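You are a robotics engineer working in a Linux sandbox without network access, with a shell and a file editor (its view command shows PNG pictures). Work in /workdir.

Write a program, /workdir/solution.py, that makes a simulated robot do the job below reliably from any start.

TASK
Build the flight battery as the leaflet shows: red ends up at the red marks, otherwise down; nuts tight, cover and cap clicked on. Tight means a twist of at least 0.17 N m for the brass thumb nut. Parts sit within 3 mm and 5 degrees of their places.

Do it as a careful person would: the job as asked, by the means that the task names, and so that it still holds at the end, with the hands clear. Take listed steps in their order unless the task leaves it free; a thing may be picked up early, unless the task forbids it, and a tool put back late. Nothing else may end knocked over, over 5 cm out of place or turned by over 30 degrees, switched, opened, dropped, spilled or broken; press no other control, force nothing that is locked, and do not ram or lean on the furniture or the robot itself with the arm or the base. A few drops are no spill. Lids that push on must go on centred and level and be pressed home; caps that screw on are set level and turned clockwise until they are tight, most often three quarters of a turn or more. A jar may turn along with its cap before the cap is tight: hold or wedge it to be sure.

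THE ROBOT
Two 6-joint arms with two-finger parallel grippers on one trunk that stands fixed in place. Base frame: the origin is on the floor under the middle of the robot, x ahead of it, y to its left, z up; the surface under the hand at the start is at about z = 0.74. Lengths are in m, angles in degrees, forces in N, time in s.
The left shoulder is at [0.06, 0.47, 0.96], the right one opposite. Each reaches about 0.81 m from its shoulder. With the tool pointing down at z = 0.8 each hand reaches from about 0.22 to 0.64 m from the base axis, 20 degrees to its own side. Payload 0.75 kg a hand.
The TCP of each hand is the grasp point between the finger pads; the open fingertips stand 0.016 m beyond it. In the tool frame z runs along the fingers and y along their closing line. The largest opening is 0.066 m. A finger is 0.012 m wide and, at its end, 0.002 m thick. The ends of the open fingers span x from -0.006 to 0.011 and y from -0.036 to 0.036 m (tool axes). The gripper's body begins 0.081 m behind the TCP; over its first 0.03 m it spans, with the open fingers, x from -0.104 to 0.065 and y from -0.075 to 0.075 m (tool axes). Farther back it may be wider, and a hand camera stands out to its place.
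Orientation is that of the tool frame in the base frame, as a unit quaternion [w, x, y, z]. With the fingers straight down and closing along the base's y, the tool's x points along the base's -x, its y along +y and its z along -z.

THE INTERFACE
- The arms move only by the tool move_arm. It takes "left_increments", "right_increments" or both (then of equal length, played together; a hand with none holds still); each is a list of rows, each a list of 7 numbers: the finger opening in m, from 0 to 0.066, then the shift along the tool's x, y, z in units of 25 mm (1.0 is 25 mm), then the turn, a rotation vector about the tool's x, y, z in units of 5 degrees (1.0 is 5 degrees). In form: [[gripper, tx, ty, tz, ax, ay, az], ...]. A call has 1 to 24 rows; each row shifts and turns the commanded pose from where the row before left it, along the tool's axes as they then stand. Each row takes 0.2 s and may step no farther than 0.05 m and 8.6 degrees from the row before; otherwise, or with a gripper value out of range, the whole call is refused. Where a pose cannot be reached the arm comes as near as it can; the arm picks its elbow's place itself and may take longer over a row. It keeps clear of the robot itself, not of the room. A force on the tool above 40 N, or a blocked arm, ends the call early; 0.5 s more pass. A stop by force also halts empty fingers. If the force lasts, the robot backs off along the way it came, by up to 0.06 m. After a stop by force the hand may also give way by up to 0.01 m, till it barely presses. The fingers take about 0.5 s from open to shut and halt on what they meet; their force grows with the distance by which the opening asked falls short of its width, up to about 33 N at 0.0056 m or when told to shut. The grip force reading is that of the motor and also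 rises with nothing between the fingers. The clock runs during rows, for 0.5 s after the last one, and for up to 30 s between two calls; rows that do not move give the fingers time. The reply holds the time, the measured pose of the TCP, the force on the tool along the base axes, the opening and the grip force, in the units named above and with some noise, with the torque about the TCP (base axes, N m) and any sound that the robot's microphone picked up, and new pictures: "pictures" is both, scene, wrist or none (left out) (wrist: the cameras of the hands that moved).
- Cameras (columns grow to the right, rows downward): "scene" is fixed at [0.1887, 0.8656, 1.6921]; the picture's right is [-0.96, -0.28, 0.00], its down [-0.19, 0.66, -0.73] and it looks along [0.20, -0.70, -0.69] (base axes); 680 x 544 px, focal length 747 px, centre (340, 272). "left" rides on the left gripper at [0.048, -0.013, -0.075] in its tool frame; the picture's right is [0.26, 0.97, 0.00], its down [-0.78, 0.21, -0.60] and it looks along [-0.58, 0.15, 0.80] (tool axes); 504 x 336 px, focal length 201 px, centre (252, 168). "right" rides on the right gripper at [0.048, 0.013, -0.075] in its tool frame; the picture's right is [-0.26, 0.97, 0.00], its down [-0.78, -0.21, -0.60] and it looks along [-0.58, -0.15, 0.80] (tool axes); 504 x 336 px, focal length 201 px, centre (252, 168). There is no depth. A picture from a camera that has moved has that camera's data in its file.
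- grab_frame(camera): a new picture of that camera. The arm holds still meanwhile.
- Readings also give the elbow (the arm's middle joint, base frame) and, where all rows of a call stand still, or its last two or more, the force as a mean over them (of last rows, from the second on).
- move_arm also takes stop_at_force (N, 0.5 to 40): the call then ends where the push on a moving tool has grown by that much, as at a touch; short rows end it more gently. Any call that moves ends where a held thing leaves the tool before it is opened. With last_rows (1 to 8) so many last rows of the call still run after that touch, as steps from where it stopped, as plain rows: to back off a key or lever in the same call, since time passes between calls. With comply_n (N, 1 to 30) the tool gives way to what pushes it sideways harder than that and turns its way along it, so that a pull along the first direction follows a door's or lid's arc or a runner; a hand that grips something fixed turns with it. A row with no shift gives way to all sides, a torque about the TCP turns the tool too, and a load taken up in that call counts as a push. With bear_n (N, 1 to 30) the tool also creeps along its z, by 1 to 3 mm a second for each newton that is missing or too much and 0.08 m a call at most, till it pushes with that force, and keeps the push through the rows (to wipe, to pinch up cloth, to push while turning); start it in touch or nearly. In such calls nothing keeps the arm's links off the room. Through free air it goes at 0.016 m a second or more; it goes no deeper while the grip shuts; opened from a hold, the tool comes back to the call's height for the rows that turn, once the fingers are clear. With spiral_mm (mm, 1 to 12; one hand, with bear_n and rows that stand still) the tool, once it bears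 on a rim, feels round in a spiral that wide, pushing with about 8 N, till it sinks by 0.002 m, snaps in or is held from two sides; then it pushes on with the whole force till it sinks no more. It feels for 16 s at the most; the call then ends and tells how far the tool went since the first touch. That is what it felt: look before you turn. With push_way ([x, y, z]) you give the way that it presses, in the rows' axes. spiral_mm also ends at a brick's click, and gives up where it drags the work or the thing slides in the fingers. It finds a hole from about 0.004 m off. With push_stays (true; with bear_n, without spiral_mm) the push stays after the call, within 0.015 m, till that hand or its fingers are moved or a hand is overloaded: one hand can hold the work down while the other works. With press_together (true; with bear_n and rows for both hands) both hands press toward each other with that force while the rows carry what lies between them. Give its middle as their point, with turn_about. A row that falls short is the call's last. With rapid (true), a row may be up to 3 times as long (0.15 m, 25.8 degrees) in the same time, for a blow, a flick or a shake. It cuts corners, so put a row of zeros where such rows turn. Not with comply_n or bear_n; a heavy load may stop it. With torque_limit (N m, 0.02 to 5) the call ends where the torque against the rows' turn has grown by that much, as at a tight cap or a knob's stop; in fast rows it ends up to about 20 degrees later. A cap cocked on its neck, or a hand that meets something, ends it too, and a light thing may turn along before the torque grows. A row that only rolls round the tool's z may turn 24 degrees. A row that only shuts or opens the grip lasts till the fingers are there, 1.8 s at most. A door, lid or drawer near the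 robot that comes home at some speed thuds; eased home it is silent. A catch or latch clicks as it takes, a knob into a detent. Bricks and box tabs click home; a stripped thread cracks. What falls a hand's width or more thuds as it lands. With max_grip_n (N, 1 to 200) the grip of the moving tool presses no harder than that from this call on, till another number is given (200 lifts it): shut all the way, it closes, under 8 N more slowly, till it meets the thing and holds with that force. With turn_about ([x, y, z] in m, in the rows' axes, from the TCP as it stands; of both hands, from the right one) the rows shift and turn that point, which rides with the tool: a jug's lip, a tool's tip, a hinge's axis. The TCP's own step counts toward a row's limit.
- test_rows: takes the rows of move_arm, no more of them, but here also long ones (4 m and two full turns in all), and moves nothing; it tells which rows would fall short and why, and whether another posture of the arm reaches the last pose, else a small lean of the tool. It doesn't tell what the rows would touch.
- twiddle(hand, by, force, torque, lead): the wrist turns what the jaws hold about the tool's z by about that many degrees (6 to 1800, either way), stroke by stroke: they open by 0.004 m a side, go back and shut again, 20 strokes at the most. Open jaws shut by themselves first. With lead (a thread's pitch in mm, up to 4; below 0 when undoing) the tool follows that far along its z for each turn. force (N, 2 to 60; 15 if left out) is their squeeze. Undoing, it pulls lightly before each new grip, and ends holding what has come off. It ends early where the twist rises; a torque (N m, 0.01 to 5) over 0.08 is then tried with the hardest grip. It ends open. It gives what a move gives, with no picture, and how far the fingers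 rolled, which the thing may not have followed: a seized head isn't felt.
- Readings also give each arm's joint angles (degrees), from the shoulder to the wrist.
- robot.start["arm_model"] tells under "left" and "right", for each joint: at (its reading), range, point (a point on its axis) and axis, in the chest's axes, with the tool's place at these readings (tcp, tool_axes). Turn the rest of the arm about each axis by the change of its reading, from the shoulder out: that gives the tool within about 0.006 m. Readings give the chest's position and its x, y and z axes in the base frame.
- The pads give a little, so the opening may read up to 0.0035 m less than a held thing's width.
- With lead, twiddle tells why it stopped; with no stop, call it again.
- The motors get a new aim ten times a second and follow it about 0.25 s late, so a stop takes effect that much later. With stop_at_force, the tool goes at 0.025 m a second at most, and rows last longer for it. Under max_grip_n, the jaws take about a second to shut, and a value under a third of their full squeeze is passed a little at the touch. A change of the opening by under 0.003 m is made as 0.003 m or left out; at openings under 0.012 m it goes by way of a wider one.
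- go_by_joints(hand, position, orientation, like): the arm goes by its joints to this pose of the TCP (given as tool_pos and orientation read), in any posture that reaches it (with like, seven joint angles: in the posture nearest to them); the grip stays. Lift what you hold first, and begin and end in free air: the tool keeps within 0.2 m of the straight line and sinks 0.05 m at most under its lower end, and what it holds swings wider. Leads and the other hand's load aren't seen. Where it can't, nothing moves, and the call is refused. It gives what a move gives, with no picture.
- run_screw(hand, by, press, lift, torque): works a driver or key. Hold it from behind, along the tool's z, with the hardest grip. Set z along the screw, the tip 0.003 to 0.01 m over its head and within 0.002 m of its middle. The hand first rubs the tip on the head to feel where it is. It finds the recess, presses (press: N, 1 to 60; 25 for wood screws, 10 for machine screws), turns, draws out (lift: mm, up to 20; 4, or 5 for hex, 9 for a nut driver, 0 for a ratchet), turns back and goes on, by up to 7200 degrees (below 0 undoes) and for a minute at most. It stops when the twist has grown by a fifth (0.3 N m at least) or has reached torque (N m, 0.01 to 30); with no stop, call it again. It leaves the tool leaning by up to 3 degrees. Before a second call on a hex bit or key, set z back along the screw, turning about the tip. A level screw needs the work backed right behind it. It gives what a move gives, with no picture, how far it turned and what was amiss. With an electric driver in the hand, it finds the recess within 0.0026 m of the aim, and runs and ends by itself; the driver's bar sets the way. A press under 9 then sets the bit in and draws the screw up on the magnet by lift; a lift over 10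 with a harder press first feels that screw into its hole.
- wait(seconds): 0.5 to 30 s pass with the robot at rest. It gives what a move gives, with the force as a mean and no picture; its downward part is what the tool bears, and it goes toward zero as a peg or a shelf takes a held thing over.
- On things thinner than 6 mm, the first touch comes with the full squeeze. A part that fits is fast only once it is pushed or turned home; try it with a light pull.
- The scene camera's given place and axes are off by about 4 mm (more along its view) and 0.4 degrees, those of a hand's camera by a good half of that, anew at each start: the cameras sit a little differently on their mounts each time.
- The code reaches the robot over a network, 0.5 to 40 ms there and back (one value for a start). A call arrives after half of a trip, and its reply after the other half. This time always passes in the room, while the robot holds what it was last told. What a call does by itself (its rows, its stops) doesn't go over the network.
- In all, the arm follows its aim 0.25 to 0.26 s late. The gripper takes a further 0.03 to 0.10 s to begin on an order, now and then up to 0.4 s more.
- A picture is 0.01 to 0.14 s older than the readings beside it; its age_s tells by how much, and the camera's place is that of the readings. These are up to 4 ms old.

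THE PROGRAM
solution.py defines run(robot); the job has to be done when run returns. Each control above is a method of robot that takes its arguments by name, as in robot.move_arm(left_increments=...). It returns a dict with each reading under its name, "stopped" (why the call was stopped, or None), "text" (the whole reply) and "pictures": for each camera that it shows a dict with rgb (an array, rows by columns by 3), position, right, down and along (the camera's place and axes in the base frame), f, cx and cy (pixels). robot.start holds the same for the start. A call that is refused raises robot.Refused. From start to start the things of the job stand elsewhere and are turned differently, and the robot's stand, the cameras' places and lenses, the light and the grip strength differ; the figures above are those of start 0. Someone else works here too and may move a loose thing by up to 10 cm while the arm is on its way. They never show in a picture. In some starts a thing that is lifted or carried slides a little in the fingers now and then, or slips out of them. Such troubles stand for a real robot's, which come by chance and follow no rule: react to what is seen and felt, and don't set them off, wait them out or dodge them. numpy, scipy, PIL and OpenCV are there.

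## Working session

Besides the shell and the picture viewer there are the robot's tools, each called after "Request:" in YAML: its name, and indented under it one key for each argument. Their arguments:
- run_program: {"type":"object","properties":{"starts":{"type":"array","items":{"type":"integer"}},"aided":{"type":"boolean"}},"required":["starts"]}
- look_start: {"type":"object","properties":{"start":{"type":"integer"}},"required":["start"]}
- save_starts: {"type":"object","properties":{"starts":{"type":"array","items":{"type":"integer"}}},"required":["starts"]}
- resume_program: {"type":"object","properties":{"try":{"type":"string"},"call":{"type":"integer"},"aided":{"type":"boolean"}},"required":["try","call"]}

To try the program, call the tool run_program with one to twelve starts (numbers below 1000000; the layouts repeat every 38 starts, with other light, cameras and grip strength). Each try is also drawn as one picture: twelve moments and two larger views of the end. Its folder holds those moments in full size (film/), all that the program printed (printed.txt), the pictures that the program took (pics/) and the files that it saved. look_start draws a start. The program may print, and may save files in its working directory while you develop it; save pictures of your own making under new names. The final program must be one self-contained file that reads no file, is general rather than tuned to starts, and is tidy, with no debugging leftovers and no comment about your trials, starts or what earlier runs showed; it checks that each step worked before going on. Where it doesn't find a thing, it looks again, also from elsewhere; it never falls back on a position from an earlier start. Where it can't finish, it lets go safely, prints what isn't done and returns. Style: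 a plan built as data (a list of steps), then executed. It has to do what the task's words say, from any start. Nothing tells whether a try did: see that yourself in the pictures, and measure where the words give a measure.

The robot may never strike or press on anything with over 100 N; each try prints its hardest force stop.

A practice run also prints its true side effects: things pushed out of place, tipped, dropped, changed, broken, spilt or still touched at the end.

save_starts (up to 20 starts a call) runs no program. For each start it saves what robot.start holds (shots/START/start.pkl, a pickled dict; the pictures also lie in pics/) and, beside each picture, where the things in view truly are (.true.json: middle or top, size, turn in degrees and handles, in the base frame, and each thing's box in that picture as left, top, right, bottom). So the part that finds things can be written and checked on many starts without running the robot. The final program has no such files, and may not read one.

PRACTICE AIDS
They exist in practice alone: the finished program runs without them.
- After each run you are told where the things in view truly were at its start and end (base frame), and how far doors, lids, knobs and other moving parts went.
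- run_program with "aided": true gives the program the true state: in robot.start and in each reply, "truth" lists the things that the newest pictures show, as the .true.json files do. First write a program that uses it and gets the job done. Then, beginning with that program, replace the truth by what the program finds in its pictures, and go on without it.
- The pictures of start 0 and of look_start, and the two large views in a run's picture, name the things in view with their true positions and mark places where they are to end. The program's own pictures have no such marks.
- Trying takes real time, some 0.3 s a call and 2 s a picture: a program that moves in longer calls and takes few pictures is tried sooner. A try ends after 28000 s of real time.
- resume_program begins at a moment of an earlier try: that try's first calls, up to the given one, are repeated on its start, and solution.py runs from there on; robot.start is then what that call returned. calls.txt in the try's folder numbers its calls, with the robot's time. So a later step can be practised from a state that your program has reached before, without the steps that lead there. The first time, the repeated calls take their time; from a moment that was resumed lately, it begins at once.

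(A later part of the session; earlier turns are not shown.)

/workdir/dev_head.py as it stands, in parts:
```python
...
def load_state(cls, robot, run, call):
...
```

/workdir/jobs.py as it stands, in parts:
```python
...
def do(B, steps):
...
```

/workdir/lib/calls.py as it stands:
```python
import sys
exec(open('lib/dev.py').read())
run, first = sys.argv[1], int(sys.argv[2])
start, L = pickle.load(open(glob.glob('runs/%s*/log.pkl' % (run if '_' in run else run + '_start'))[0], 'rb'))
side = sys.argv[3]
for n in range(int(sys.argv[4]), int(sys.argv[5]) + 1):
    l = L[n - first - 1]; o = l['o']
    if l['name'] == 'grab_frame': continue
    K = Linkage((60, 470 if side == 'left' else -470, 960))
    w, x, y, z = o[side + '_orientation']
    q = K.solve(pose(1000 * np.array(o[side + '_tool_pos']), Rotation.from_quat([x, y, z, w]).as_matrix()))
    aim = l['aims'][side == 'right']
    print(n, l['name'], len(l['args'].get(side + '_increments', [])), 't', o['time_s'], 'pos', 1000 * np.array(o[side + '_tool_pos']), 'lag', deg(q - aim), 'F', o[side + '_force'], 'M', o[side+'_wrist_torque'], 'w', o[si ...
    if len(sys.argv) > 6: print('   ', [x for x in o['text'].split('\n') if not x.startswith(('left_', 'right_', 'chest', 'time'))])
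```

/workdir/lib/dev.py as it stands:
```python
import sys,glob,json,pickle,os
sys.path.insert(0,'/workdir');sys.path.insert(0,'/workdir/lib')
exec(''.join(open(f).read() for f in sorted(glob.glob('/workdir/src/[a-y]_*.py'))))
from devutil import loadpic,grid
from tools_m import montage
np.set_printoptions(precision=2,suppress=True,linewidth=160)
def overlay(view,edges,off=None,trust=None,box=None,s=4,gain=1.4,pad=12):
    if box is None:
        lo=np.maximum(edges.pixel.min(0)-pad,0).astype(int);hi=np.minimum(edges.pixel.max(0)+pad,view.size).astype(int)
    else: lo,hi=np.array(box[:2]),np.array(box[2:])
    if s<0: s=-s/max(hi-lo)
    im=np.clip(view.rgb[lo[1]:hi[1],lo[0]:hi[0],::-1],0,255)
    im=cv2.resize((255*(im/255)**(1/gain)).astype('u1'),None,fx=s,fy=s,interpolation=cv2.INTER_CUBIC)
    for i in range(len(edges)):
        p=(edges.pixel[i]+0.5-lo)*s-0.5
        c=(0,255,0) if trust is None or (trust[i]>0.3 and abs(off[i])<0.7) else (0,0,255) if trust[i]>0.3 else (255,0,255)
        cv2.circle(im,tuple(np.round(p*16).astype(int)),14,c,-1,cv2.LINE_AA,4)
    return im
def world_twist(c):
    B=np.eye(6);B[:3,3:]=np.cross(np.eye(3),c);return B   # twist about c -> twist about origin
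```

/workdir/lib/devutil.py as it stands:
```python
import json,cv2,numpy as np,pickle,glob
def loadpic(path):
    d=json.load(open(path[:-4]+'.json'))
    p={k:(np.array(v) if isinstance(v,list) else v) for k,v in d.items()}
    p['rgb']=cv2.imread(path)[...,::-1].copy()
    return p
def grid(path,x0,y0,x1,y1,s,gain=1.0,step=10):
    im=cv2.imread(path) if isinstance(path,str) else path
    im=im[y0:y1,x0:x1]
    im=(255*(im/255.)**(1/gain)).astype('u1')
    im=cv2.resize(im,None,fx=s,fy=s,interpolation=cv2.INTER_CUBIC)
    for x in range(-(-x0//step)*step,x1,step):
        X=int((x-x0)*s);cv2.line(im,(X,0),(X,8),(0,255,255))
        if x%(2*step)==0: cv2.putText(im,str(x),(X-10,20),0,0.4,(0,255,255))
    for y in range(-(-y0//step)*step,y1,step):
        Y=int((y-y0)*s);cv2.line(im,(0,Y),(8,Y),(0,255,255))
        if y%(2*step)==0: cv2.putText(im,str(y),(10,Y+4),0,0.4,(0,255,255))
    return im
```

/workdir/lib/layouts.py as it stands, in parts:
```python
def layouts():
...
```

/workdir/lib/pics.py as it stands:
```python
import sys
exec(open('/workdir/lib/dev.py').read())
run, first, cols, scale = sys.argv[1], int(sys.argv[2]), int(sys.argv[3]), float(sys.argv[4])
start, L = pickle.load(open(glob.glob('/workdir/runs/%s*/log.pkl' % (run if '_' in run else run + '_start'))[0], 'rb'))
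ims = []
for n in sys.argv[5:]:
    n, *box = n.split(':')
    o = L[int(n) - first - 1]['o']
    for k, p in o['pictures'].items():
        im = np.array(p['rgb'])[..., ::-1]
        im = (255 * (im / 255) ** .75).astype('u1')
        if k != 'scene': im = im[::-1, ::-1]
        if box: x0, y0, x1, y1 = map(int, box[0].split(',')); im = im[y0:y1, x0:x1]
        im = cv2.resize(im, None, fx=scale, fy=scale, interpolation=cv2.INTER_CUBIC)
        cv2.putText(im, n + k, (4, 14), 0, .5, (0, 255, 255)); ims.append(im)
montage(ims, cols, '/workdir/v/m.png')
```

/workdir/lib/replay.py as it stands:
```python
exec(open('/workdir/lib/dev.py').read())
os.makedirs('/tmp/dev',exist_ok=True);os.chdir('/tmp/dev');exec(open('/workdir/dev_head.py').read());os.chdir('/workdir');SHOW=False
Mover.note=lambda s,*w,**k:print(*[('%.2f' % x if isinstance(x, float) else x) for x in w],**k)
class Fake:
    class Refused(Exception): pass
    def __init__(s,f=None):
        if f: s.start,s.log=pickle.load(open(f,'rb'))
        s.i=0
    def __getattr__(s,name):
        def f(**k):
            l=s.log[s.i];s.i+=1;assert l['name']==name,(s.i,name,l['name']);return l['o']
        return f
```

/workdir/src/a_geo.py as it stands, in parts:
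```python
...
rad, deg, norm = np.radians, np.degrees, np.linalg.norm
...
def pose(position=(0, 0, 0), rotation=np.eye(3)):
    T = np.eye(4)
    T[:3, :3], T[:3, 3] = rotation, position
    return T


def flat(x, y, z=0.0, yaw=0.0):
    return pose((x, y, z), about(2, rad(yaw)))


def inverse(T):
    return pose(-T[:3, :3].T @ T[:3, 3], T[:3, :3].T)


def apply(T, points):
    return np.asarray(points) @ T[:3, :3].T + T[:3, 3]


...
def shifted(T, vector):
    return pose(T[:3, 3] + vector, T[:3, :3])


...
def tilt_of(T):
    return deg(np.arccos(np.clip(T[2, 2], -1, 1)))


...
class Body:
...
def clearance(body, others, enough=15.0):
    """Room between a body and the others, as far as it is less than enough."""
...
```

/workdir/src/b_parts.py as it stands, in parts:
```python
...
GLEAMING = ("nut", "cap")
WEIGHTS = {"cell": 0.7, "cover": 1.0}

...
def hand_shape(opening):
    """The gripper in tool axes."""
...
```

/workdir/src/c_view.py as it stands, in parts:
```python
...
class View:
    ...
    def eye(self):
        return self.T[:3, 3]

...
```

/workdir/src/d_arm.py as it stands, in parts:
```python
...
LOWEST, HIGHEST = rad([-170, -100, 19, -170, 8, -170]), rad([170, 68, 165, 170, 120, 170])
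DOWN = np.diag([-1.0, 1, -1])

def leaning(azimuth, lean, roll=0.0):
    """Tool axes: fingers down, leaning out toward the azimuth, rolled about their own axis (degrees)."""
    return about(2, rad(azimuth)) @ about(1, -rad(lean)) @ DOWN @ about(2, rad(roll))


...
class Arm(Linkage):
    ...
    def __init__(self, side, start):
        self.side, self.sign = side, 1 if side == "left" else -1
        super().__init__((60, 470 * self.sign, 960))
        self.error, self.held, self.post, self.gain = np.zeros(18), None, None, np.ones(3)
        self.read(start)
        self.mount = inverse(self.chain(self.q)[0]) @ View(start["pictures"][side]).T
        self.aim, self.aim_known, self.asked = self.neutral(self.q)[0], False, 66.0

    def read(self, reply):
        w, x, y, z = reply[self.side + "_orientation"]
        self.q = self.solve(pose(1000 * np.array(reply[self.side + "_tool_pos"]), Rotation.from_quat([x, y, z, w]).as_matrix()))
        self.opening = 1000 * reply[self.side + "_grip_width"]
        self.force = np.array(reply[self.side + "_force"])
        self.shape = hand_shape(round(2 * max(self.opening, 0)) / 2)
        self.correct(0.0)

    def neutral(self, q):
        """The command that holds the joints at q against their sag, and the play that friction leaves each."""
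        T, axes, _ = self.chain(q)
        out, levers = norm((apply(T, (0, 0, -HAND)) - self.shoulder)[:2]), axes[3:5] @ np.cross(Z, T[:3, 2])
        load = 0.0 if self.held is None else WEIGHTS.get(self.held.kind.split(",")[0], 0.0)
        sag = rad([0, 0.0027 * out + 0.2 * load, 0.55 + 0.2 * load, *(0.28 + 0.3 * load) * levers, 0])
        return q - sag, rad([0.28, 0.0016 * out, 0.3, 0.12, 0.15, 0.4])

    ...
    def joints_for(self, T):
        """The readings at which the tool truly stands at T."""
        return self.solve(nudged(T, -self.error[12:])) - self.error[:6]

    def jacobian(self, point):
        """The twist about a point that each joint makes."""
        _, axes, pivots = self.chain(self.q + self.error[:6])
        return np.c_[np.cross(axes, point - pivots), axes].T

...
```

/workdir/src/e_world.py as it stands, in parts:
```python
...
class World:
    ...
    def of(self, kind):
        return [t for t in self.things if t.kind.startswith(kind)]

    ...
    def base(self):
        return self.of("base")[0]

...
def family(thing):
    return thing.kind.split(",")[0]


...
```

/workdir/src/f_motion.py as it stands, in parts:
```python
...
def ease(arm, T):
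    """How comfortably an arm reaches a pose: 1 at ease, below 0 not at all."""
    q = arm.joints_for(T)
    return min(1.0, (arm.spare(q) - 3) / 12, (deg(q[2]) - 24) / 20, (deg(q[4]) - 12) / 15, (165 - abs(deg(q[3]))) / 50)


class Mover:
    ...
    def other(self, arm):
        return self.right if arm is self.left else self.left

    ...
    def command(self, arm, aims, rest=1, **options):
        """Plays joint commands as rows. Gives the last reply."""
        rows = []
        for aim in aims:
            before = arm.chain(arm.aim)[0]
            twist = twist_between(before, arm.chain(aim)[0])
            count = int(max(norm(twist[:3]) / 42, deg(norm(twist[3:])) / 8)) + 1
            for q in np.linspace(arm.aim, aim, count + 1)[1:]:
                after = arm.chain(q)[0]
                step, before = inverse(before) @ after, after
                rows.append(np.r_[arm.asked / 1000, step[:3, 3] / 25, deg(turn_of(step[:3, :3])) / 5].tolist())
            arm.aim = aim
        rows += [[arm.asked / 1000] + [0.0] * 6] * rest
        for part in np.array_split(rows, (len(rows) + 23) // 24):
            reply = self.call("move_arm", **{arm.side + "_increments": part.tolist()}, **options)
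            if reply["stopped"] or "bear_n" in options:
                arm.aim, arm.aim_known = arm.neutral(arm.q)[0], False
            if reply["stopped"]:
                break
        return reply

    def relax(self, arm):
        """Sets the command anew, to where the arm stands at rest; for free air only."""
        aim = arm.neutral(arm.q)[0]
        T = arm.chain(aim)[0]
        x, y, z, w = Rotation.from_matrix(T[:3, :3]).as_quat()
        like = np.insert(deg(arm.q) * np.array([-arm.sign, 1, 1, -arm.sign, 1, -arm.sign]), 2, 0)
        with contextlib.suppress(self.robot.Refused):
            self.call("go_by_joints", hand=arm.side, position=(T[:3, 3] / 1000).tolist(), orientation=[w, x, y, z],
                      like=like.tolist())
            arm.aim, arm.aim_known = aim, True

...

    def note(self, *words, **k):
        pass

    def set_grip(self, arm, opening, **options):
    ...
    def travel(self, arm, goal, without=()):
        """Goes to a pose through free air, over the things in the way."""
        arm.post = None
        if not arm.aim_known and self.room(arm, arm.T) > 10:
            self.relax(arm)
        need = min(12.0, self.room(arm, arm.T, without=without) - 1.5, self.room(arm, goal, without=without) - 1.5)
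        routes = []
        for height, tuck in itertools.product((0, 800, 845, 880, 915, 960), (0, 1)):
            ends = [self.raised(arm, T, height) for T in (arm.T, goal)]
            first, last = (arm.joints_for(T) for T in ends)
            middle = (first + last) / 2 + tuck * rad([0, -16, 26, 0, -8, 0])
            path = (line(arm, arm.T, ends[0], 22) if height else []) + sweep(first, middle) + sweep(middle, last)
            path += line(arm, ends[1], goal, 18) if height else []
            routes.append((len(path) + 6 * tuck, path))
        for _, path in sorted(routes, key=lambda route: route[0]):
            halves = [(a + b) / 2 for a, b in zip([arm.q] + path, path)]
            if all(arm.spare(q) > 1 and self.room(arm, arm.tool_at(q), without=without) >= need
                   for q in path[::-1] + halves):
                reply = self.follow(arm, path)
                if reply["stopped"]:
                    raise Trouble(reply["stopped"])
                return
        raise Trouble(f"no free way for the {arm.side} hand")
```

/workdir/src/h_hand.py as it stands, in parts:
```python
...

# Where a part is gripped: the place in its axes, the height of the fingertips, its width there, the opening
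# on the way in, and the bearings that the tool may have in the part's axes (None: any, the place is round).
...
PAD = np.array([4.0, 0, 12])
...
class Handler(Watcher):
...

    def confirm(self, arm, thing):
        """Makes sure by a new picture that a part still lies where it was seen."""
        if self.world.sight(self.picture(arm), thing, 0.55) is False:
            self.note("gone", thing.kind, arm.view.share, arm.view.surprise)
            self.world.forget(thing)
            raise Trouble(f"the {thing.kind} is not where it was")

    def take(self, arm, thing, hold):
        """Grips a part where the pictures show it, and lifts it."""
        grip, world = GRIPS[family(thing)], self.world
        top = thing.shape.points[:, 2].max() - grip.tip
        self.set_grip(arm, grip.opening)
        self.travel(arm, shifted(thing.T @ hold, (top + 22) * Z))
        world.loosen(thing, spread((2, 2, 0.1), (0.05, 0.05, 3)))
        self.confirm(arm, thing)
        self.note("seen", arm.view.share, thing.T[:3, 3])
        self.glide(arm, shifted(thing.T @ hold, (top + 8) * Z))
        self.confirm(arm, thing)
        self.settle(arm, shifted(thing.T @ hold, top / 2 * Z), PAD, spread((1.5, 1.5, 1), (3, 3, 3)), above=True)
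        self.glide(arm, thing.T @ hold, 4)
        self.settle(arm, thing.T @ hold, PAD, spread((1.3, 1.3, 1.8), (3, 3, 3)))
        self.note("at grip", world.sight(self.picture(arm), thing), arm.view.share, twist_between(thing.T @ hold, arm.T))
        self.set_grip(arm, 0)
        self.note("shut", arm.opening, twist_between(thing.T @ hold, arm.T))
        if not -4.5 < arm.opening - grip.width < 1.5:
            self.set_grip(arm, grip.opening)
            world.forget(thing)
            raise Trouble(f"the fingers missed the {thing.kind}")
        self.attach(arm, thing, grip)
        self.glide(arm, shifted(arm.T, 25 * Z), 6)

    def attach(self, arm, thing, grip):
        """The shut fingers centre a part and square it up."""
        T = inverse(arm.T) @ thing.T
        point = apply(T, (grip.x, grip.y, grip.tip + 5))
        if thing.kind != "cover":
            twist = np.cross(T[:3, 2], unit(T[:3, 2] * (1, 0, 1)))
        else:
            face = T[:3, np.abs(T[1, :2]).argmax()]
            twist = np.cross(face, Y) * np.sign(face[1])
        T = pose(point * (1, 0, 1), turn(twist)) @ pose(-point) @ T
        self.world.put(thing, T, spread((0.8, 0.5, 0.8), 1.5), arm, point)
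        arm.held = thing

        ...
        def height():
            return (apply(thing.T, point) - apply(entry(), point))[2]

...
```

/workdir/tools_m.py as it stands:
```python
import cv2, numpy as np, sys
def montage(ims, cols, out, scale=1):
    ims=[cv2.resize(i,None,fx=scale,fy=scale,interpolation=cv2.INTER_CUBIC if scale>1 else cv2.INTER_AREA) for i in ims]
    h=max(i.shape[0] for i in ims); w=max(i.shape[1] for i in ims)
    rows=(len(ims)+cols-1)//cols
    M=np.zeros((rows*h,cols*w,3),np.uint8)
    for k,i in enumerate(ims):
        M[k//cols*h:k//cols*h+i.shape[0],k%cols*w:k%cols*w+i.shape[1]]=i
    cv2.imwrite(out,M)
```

```bash
cd /workdir && python3 lib/calls.py 029_start4 0 left 265 276 | cut -c1-190; python3 lib/pics.py 029_start4 0 2 1.3 266 267 277 278; python3 - <<'E'
import cv2
E
```

```text
265 move_arm 4 t 367.3 pos [574.4  36.  885.7] lag [-0.18  0.52  0.52 -0.11 -0.    0.13] F [-4.2, 1.7, 2.3] M [-0.01, -0.09, 0.1] w 0.0147 None 
268 move_arm 7 t 369.6 pos [573.5  37.6 872.8] lag [-0.17  0.27  0.74  0.09 -0.21 -0.03] F [-4.1, 3.2, 2.6] M [0.06, -0.09, -0.12] w 0.0147 None 
269 move_arm 16 t 373.4 pos [572.5  36.9 867.9] lag [-0.1   0.65  0.93 -0.42 -0.46  0.19] F [5.4, -4.0, 2.6] M [0.06, 0.18, 0.06] w 0.0147 None 
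270 move_arm 4 t 374.7 pos [572.3  37.1 865.4] lag [-0.08  0.44  0.44 -0.42  0.11  0.38] F [-9.5, 7.0, 1.4] M [-0.21, -0.1, 0.04] w 0.0147 None 
271 move_arm 16 t 378.4 pos [572.1  36.8 861.8] lag [-0.21  0.8   0.39  0.02  0.29  0.54] F [-9.0, 7.2, 0.0] M [-0.13, -0.09, -0.22] w 0.0147 None 
272 move_arm 4 t 379.7 pos [572.4  35.9 855.3] lag [ 0.34  0.46  0.88 -0.63  0.58  0.98] F [-14.1, 11.4, 1.5] M [-0.08, 0.01, -0.21] w 0.0147 None 
273 move_arm 4 t 381.0 pos [572.7  36.1 848.5] lag [ 0.3   0.52  0.18 -0.35  0.63  0.62] F [-2.9, 2.2, 4.0] M [0.07, 0.1, -0.07] w 0.0147 None 
274 move_arm 3 t 382.1 pos [573.1  35.9 847.7] lag [ 0.35  0.19  0.18 -0.38  0.7   0.52] F [-0.5, 1.4, 6.0] M [0.1, 0.12, -0.15] w 0.0147 None 
275 move_arm 2 t 383.2 pos [574.4  36.5 846.5] lag [0.36 0.34 0.16 0.07 0.4  0.46] F [1.3, 0.3, 4.3] M [0.07, 0.11, -0.12] w 0.0248 None 
276 move_arm 7 t 385.2 pos [573.3  37.5 877.5] lag [0.31 2.28 1.14 0.08 0.22 0.19] F [2.0, 0.9, -5.0] M [-0.08, -0.09, -0.09] w 0.0248 None 
```

View /workdir/v/m.png

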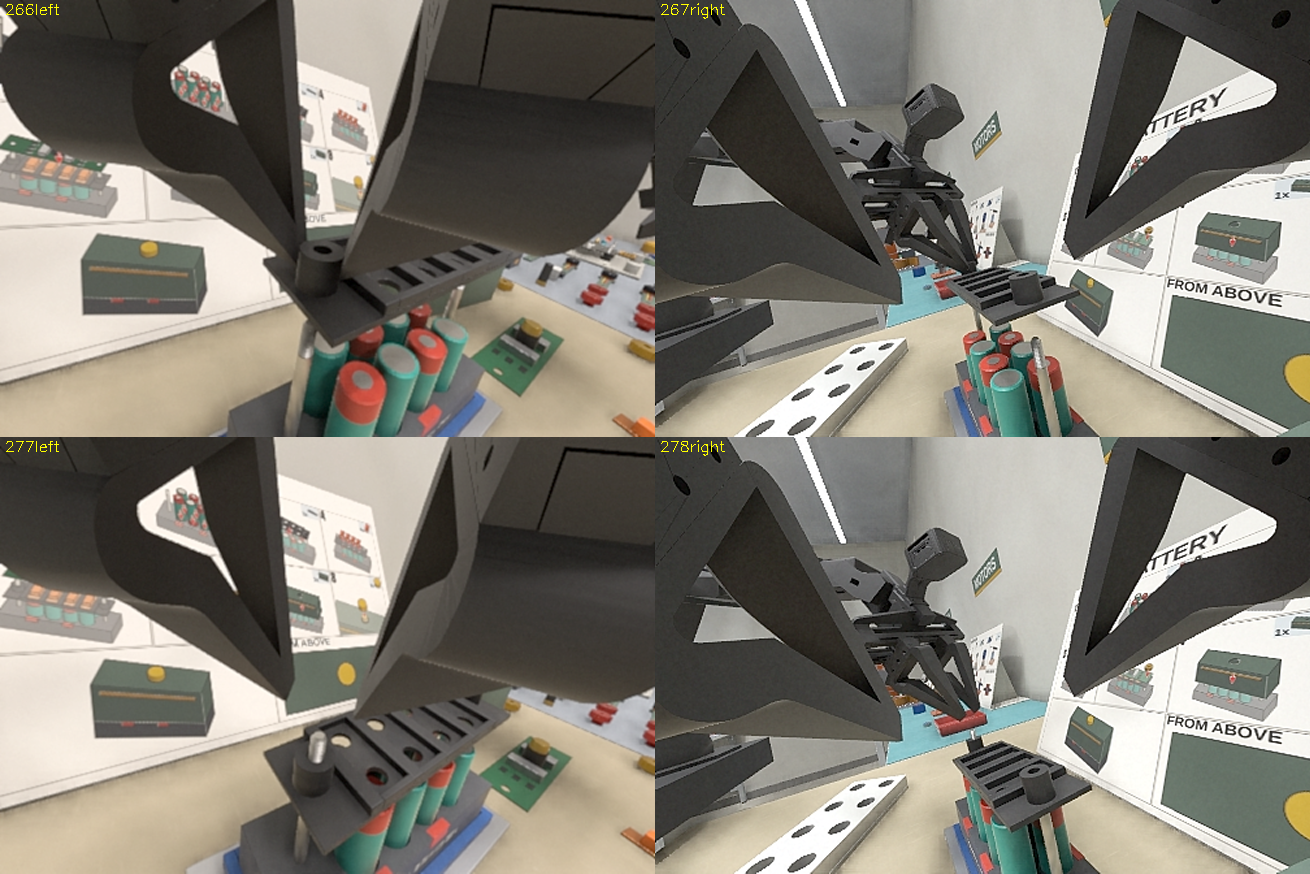

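```bash
cd /workdir && cat lib/dev.py; cat lib/layouts.py; python3 lib/layouts.py | cut -c1-220 | head -30
```

```text
import sys,glob,json,pickle,os
sys.path.insert(0,'/workdir');sys.path.insert(0,'/workdir/lib')
exec(''.join(open(f).read() for f in sorted(glob.glob('/workdir/src/[a-y]_*.py'))))
from devutil import loadpic,grid
from tools_m import montage
np.set_printoptions(precision=2,suppress=True,linewidth=160)
def overlay(view,edges,off=None,trust=None,box=None,s=4,gain=1.4,pad=12):
    if box is None:
        lo=np.maximum(edges.pixel.min(0)-pad,0).astype(int);hi=np.minimum(edges.pixel.max(0)+pad,view.size).astype(int)
    else: lo,hi=np.array(box[:2]),np.array(box[2:])
    if s<0: s=-s/max(hi-lo)
    im=np.clip(view.rgb[lo[1]:hi[1],lo[0]:hi[0],::-1],0,255)
    im=cv2.resize((255*(im/255)**(1/gain)).astype('u1'),None,fx=s,fy=s,interpolation=cv2.INTER_CUBIC)
    for i in range(len(edges)):
        p=(edges.pixel[i]+0.5-lo)*s-0.5
        c=(0,255,0) if trust is None or (trust[i]>0.3 and abs(off[i])<0.7) else (0,0,255) if trust[i]>0.3 else (255,0,255)
        cv2.circle(im,tuple(np.round(p*16).astype(int)),14,c,-1,cv2.LINE_AA,4)
    return im
def world_twist(c):
    B=np.eye(6);B[:3,3:]=np.cross(np.eye(3),c);return B   # twist about c -> twist about origin
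def layouts():
    out = {}
    for d in sorted(glob.glob('/workdir/shots/*'), key=lambda d: int(d.split('/')[-1])):
        n = int(d.split('/')[-1]); things = out.setdefault(n % 38, {})
        for f in glob.glob(d + '/pics/*.true.json'):
            for t in json.load(open(f))['things']:
                things[(t['name'], tuple(np.round(t['centre'], 2)))] = t
    return {n: list(t.values()) for n, t in out.items()}
```

```bash
cd /workdir && cat > t.py <<'E'
exec(open('lib/dev.py').read()); exec(open('lib/layouts.py').read())
Ls=layouts()
for n,th in Ls.items():
    row=[]
    for name in ('battery cover','connector cap','link frame','balance board','cell holder','battery base'):
        t=[x for x in th if x['name']==name]
        row.append('%s %s'%(name.split()[-1], (tuple(np.round(1000*np.array(t[0]['centre'][:2])).astype(int).tolist()), int(t[0]['yaw']+90)) if t else None))
    print(n,*row)
E
python3 t.py
```

```text
0 cover None cap None frame ((654, 259), -7) board ((557, -256), 5) holder None base None
1 cover ((632, -241), -1) cap None frame ((639, 231), 11) board ((551, -258), -2) holder None base None
2 cover None cap None frame ((559, 229), 18) board ((559, -250), -4) holder None base None
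3 cover None cap None frame ((603, 269), -14) board ((571, -257), 2) holder None base None
4 cover None cap None frame ((635, 260), -1) board ((548, -242), 0) holder None base None
5 cover ((656, -241), -5) cap None frame ((665, 219), 0) board ((552, -264), -3) holder None base None
6 cover None cap None frame ((634, 201), 1) board ((549, -242), 4) holder None base None
7 cover None cap None frame ((639, 175), -10) board ((548, -242), 3) holder None base None
8 cover None cap None frame ((587, 202), 16) board ((548, -249), 3) holder None base None
9 cover None cap None frame ((602, 197), -9) board ((545, -229), -5) holder None base None
10 cover None cap None frame ((603, 179), -1) board ((545, -265), 4) holder None base None
11 cover None cap None frame ((591, 260), -31) board ((566, -264), 0) holder None base None
12 cover None cap None frame ((657, 223), 14) board ((542, -246), 0) holder None base None
13 cover None cap None frame ((599, 272), 34) board ((569, -265), -4) holder None base None
14 cover None cap None frame ((533, 193), 21) board ((560, -245), 0) holder None base None
15 cover None cap None frame ((584, 258), -34) board ((550, -251), -5) holder None base None
16 cover None cap None frame ((661, 205), 3) board ((586, -256), 0) holder None base None
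17 cover None cap None frame ((640, 194), -9) board ((559, -254), -8) holder None base None
18 cover None cap None frame ((615, 218), 1) board ((546, -265), -3) holder None base None
19 cover None cap None frame ((591, 203), -28) board ((557, -244), -1) holder None base None
```

```bash
cd /workdir && cp -r src src_034 && python3 - <<'E'
p='src/f_motion.py'; s=open(p).read()
s=s.replace('''            if reply["stopped"] or "bear_n" in options:
                arm.aim, arm.aim_known = arm.neutral(arm.q)[0], False
            if reply["stopped"]:
                break
''','''            arm.stale += 1
            if reply["stopped"]:
                arm.aim, arm.stale = arm.neutral(arm.q)[0], np.inf
                break
''')
s=s.replace("arm.aim, arm.aim_known = aim, True","arm.aim, arm.stale = aim, 0")
s=s.replace("if not arm.aim_known and self.room(arm, arm.T) > 10:","if arm.stale > 20 and self.room(arm, arm.T) > 8:")
s=s.replace('''    def note(self, *words, **k):
        pass
''','''    def press(self, arm, newtons):
        """Pushes straight down with the fingertips, harder and harder till it clicks. Tells whether it did."""
        rest, clicked = arm.aim, False
        give = -arm.jacobian(apply(arm.T, PAD))[2] / 1000 / STIFFNESS
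        for force in np.linspace(0, newtons, 5)[1:]:
            reply = self.command(arm, list(np.linspace(arm.aim, rest + force * give, 4)[1:]))
            self.note("press", force, arm.T[:3, 3], arm.force, deg(arm.q - rest), {k: v for k, v in reply.items() if not k.startswith(('left', 'right', 'chest', 'time', 'text', 'pic', 'truth'))}, [x for x in reply['text'].split('\\n') if not x.startswith(('left', 'right', 'chest', 'time'))])
            clicked = "click" in reply["text"]
            if clicked or reply["stopped"]:
                break
        self.command(arm, list(np.linspace(arm.aim, arm.neutral(arm.q)[0], 5)[1:]))
        return clicked

    def note(self, *words, **k):
        pass
''')
open(p,'w').write(s)
p='src/d_arm.py'; s=open(p).read()
s=s.replace("self.aim, self.aim_known, self.asked = self.neutral(self.q)[0], False, 66.0","self.aim, self.stale, self.asked = self.neutral(self.q)[0], np.inf, 66.0")
s=s.replace("DOWN = np.diag([-1.0, 1, -1])","STIFFNESS = np.array([43, 265, 227, 10, 37, 10.4])\nDOWN, PAD = np.diag([-1.0, 1, -1]), np.array([4.0, 0, 12])")
open(p,'w').write(s)
p='src/b_parts.py'; s=open(p).read()
s=s.replace('"cover": 1.0}','"cover": 1.0}')
open(p,'w').write(s)

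p='src/h_hand.py'; s=open(p).read()
a=s.index("# Where a part is gripped"); b=s.index("    def confirm")
s=s[:a]+'''# Where a part is gripped: the places along its length (best first), the height of the fingertips, its width there,
# the opening on the way in, and the bearings that the tool may have in the part's axes.
Grip = collections.namedtuple("Grip", "places tip width opening bearings")
ANY = range(-180, 180, 12)
GRIPS = {
    "cell": Grip([0], 55, 21, 36, ANY),
    "frame": Grip([63], 6, 16, 30, ANY),
    "link": Grip([0], 6, 24.8, 37, (61.6, -118.4)),
    "board": Grip([0], 13.5, 18, 32, ANY),
    "nut": Grip([0], 5, 25, 40, ANY),
    "cover": Grip([-20, -35, -50, -62], 58, 58, 66, (90,)),
    "cap": Grip([0], 4, 24.5, 40, ANY),
}
ROUND = ("cell", "nut", "cap")


def holding(y, tip, azimuth, lean):
    """Pose of the tool in the axes of a part, with the fingertips at this place and height."""
    R = leaning(azimuth, lean)
    return pose(np.array([0, y, tip + 6 * np.sin(rad(lean)) + 4 * np.cos(rad(lean))]) - R @ PAD, R)


class Handler(Watcher):
    """Takes parts up and brings them over their places."""

    def merit(self, arm, T, opening, thing, rise):
        """How good a pose of the tool is for gripping or letting go: below 0 it will not do."""
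        comfort = min(ease(arm, T), ease(arm, shifted(T, rise * Z)))
        if comfort < 0:
            return comfort - 1
        room = self.room(arm, T, opening, (thing, self.other(arm)), 6.0)
        return min(comfort, (room - 0.5) / 5) + 0.2 * comfort - 0.1 * abs(arm.joints_for(T)[3])

    def plan(self, arm, thing, target, rise=20.0):
        """The merit of the grip that suits both ends best, the tool in the part's axes, and the part at its target."""
        grip, options = GRIPS[family(thing)], []
        bare, hand = [Body(thing.kind, thing.shape, np.eye(4))], hand_shape(grip.opening)
        for y, lean in itertools.product(grip.places, range(10, 61, 5)):
            holds = [holding(y, grip.tip, azimuth, lean) for azimuth in grip.bearings]
            puts = [self.merit(arm, target @ G, grip.width + 7, thing, rise) for G in holds]
            if max(puts) < 0:
                continue
            takes = [self.merit(arm, thing.T @ G, grip.opening, thing, 35) for G in holds]
            k = np.argmax(takes if family(thing) in ROUND else np.minimum(takes, puts))
            j = np.argmax(puts) if family(thing) in ROUND else k
            if clearance(Body("hand", hand, holds[k]), bare) > 1:
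                merit, cost = min(takes[k], puts[j]), lean / 100 + abs(y - grip.places[0]) / 80
                options.append((merit + 0.3 * (takes[k] + puts[j]) - cost + 9 * (merit > 0), merit,
                                holds[k], target @ holds[j] @ inverse(holds[k])))
        return max(options, key=lambda option: option[0], default=(0, -1, None, None))[1:]

'''+s[b:]
s=s.replace("self.attach(arm, thing, grip)","self.attach(arm, thing, apply(hold, PAD))")
s=s.replace('''    def attach(self, arm, thing, grip):
        """The shut fingers centre a part and square it up."""
        T = inverse(arm.T) @ thing.T
        point = apply(T, (grip.x, grip.y, grip.tip + 5))
''','''    def attach(self, arm, thing, spot):
        """The shut fingers centre a spot of a part between them, and square the part up."""
        T = inverse(arm.T) @ thing.T
        point = apply(T, spot)
''')
open(p,'w').write(s)
E
cat > t.py <<'E'
exec(open('lib/replay.py').read())
class R: pass
B = load_state(Builder, R(), '034_start2', 792)
W=B.world
cover=W.of('cover')[0]; cap=W.of('cap')[0]
def desc(h): return None if h is None else 'y%d/l%d'%(apply(h,PAD)[1], round(tilt_of(h@pose(rotation=DOWN))))
for x,y,yaw in [(630,-240,0),(660,-240,0),(660,-240,10),(660,-240,-10),(630,-240,10),(630,-240,-10),(560,-240,0),(700,-240,0),(740,-240,0),(650,-320,0),(650,-320,10),(720,-310,0),(560,-300,0)]:
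    cover.rest=flat(x,y,740,yaw); sc,h,f=B.plan(B.right,cover,W.base.T@flat(0,0,36),95); print('cover',x,y,yaw,round(sc,2),desc(h))
cover.rest=W.base.T@flat(0,0,34)
for x,y in [(695,-340),(742,-385),(742,-340),(780,-340),(800,-385),(650,-300),(750,-260)]:
    cap.rest=flat(x,y,740); sc,h,f=B.plan(B.right,cap,W.base.T@flat(0,0,113),35); print('cap',x,y,round(sc,2),desc(h))
E
python3 t.py
```

```text
cover 630 -240 0 0.45 y-35/l45
cover 660 -240 0 -1.56 y-35/l45
cover 660 -240 10 -2.15 y-20/l45
cover 660 -240 -10 0.71 y-62/l40
cover 630 -240 10 -1.6 y-20/l45
cover 630 -240 -10 1.05 y-62/l45
cover 560 -240 0 1.05 y-62/l45
cover 700 -240 0 -2.15 y-20/l45
cover 740 -240 0 -2.14 y-20/l45
cover 650 -320 0 0.05 y-62/l35
cover 650 -320 10 -2.15 y-20/l45
cover 720 -310 0 -2.14 y-20/l45
cover 560 -300 0 1.05 y-62/l45
cap 695 -340 0.88 y0/l35
cap 742 -385 0.47 y0/l40
cap 742 -340 0.39 y0/l45
cap 780 -340 -1.22 y0/l50
cap 800 -385 -1.39 y0/l60
cap 650 -300 0.88 y0/l35
cap 750 -260 -1.0 y0/l50
```

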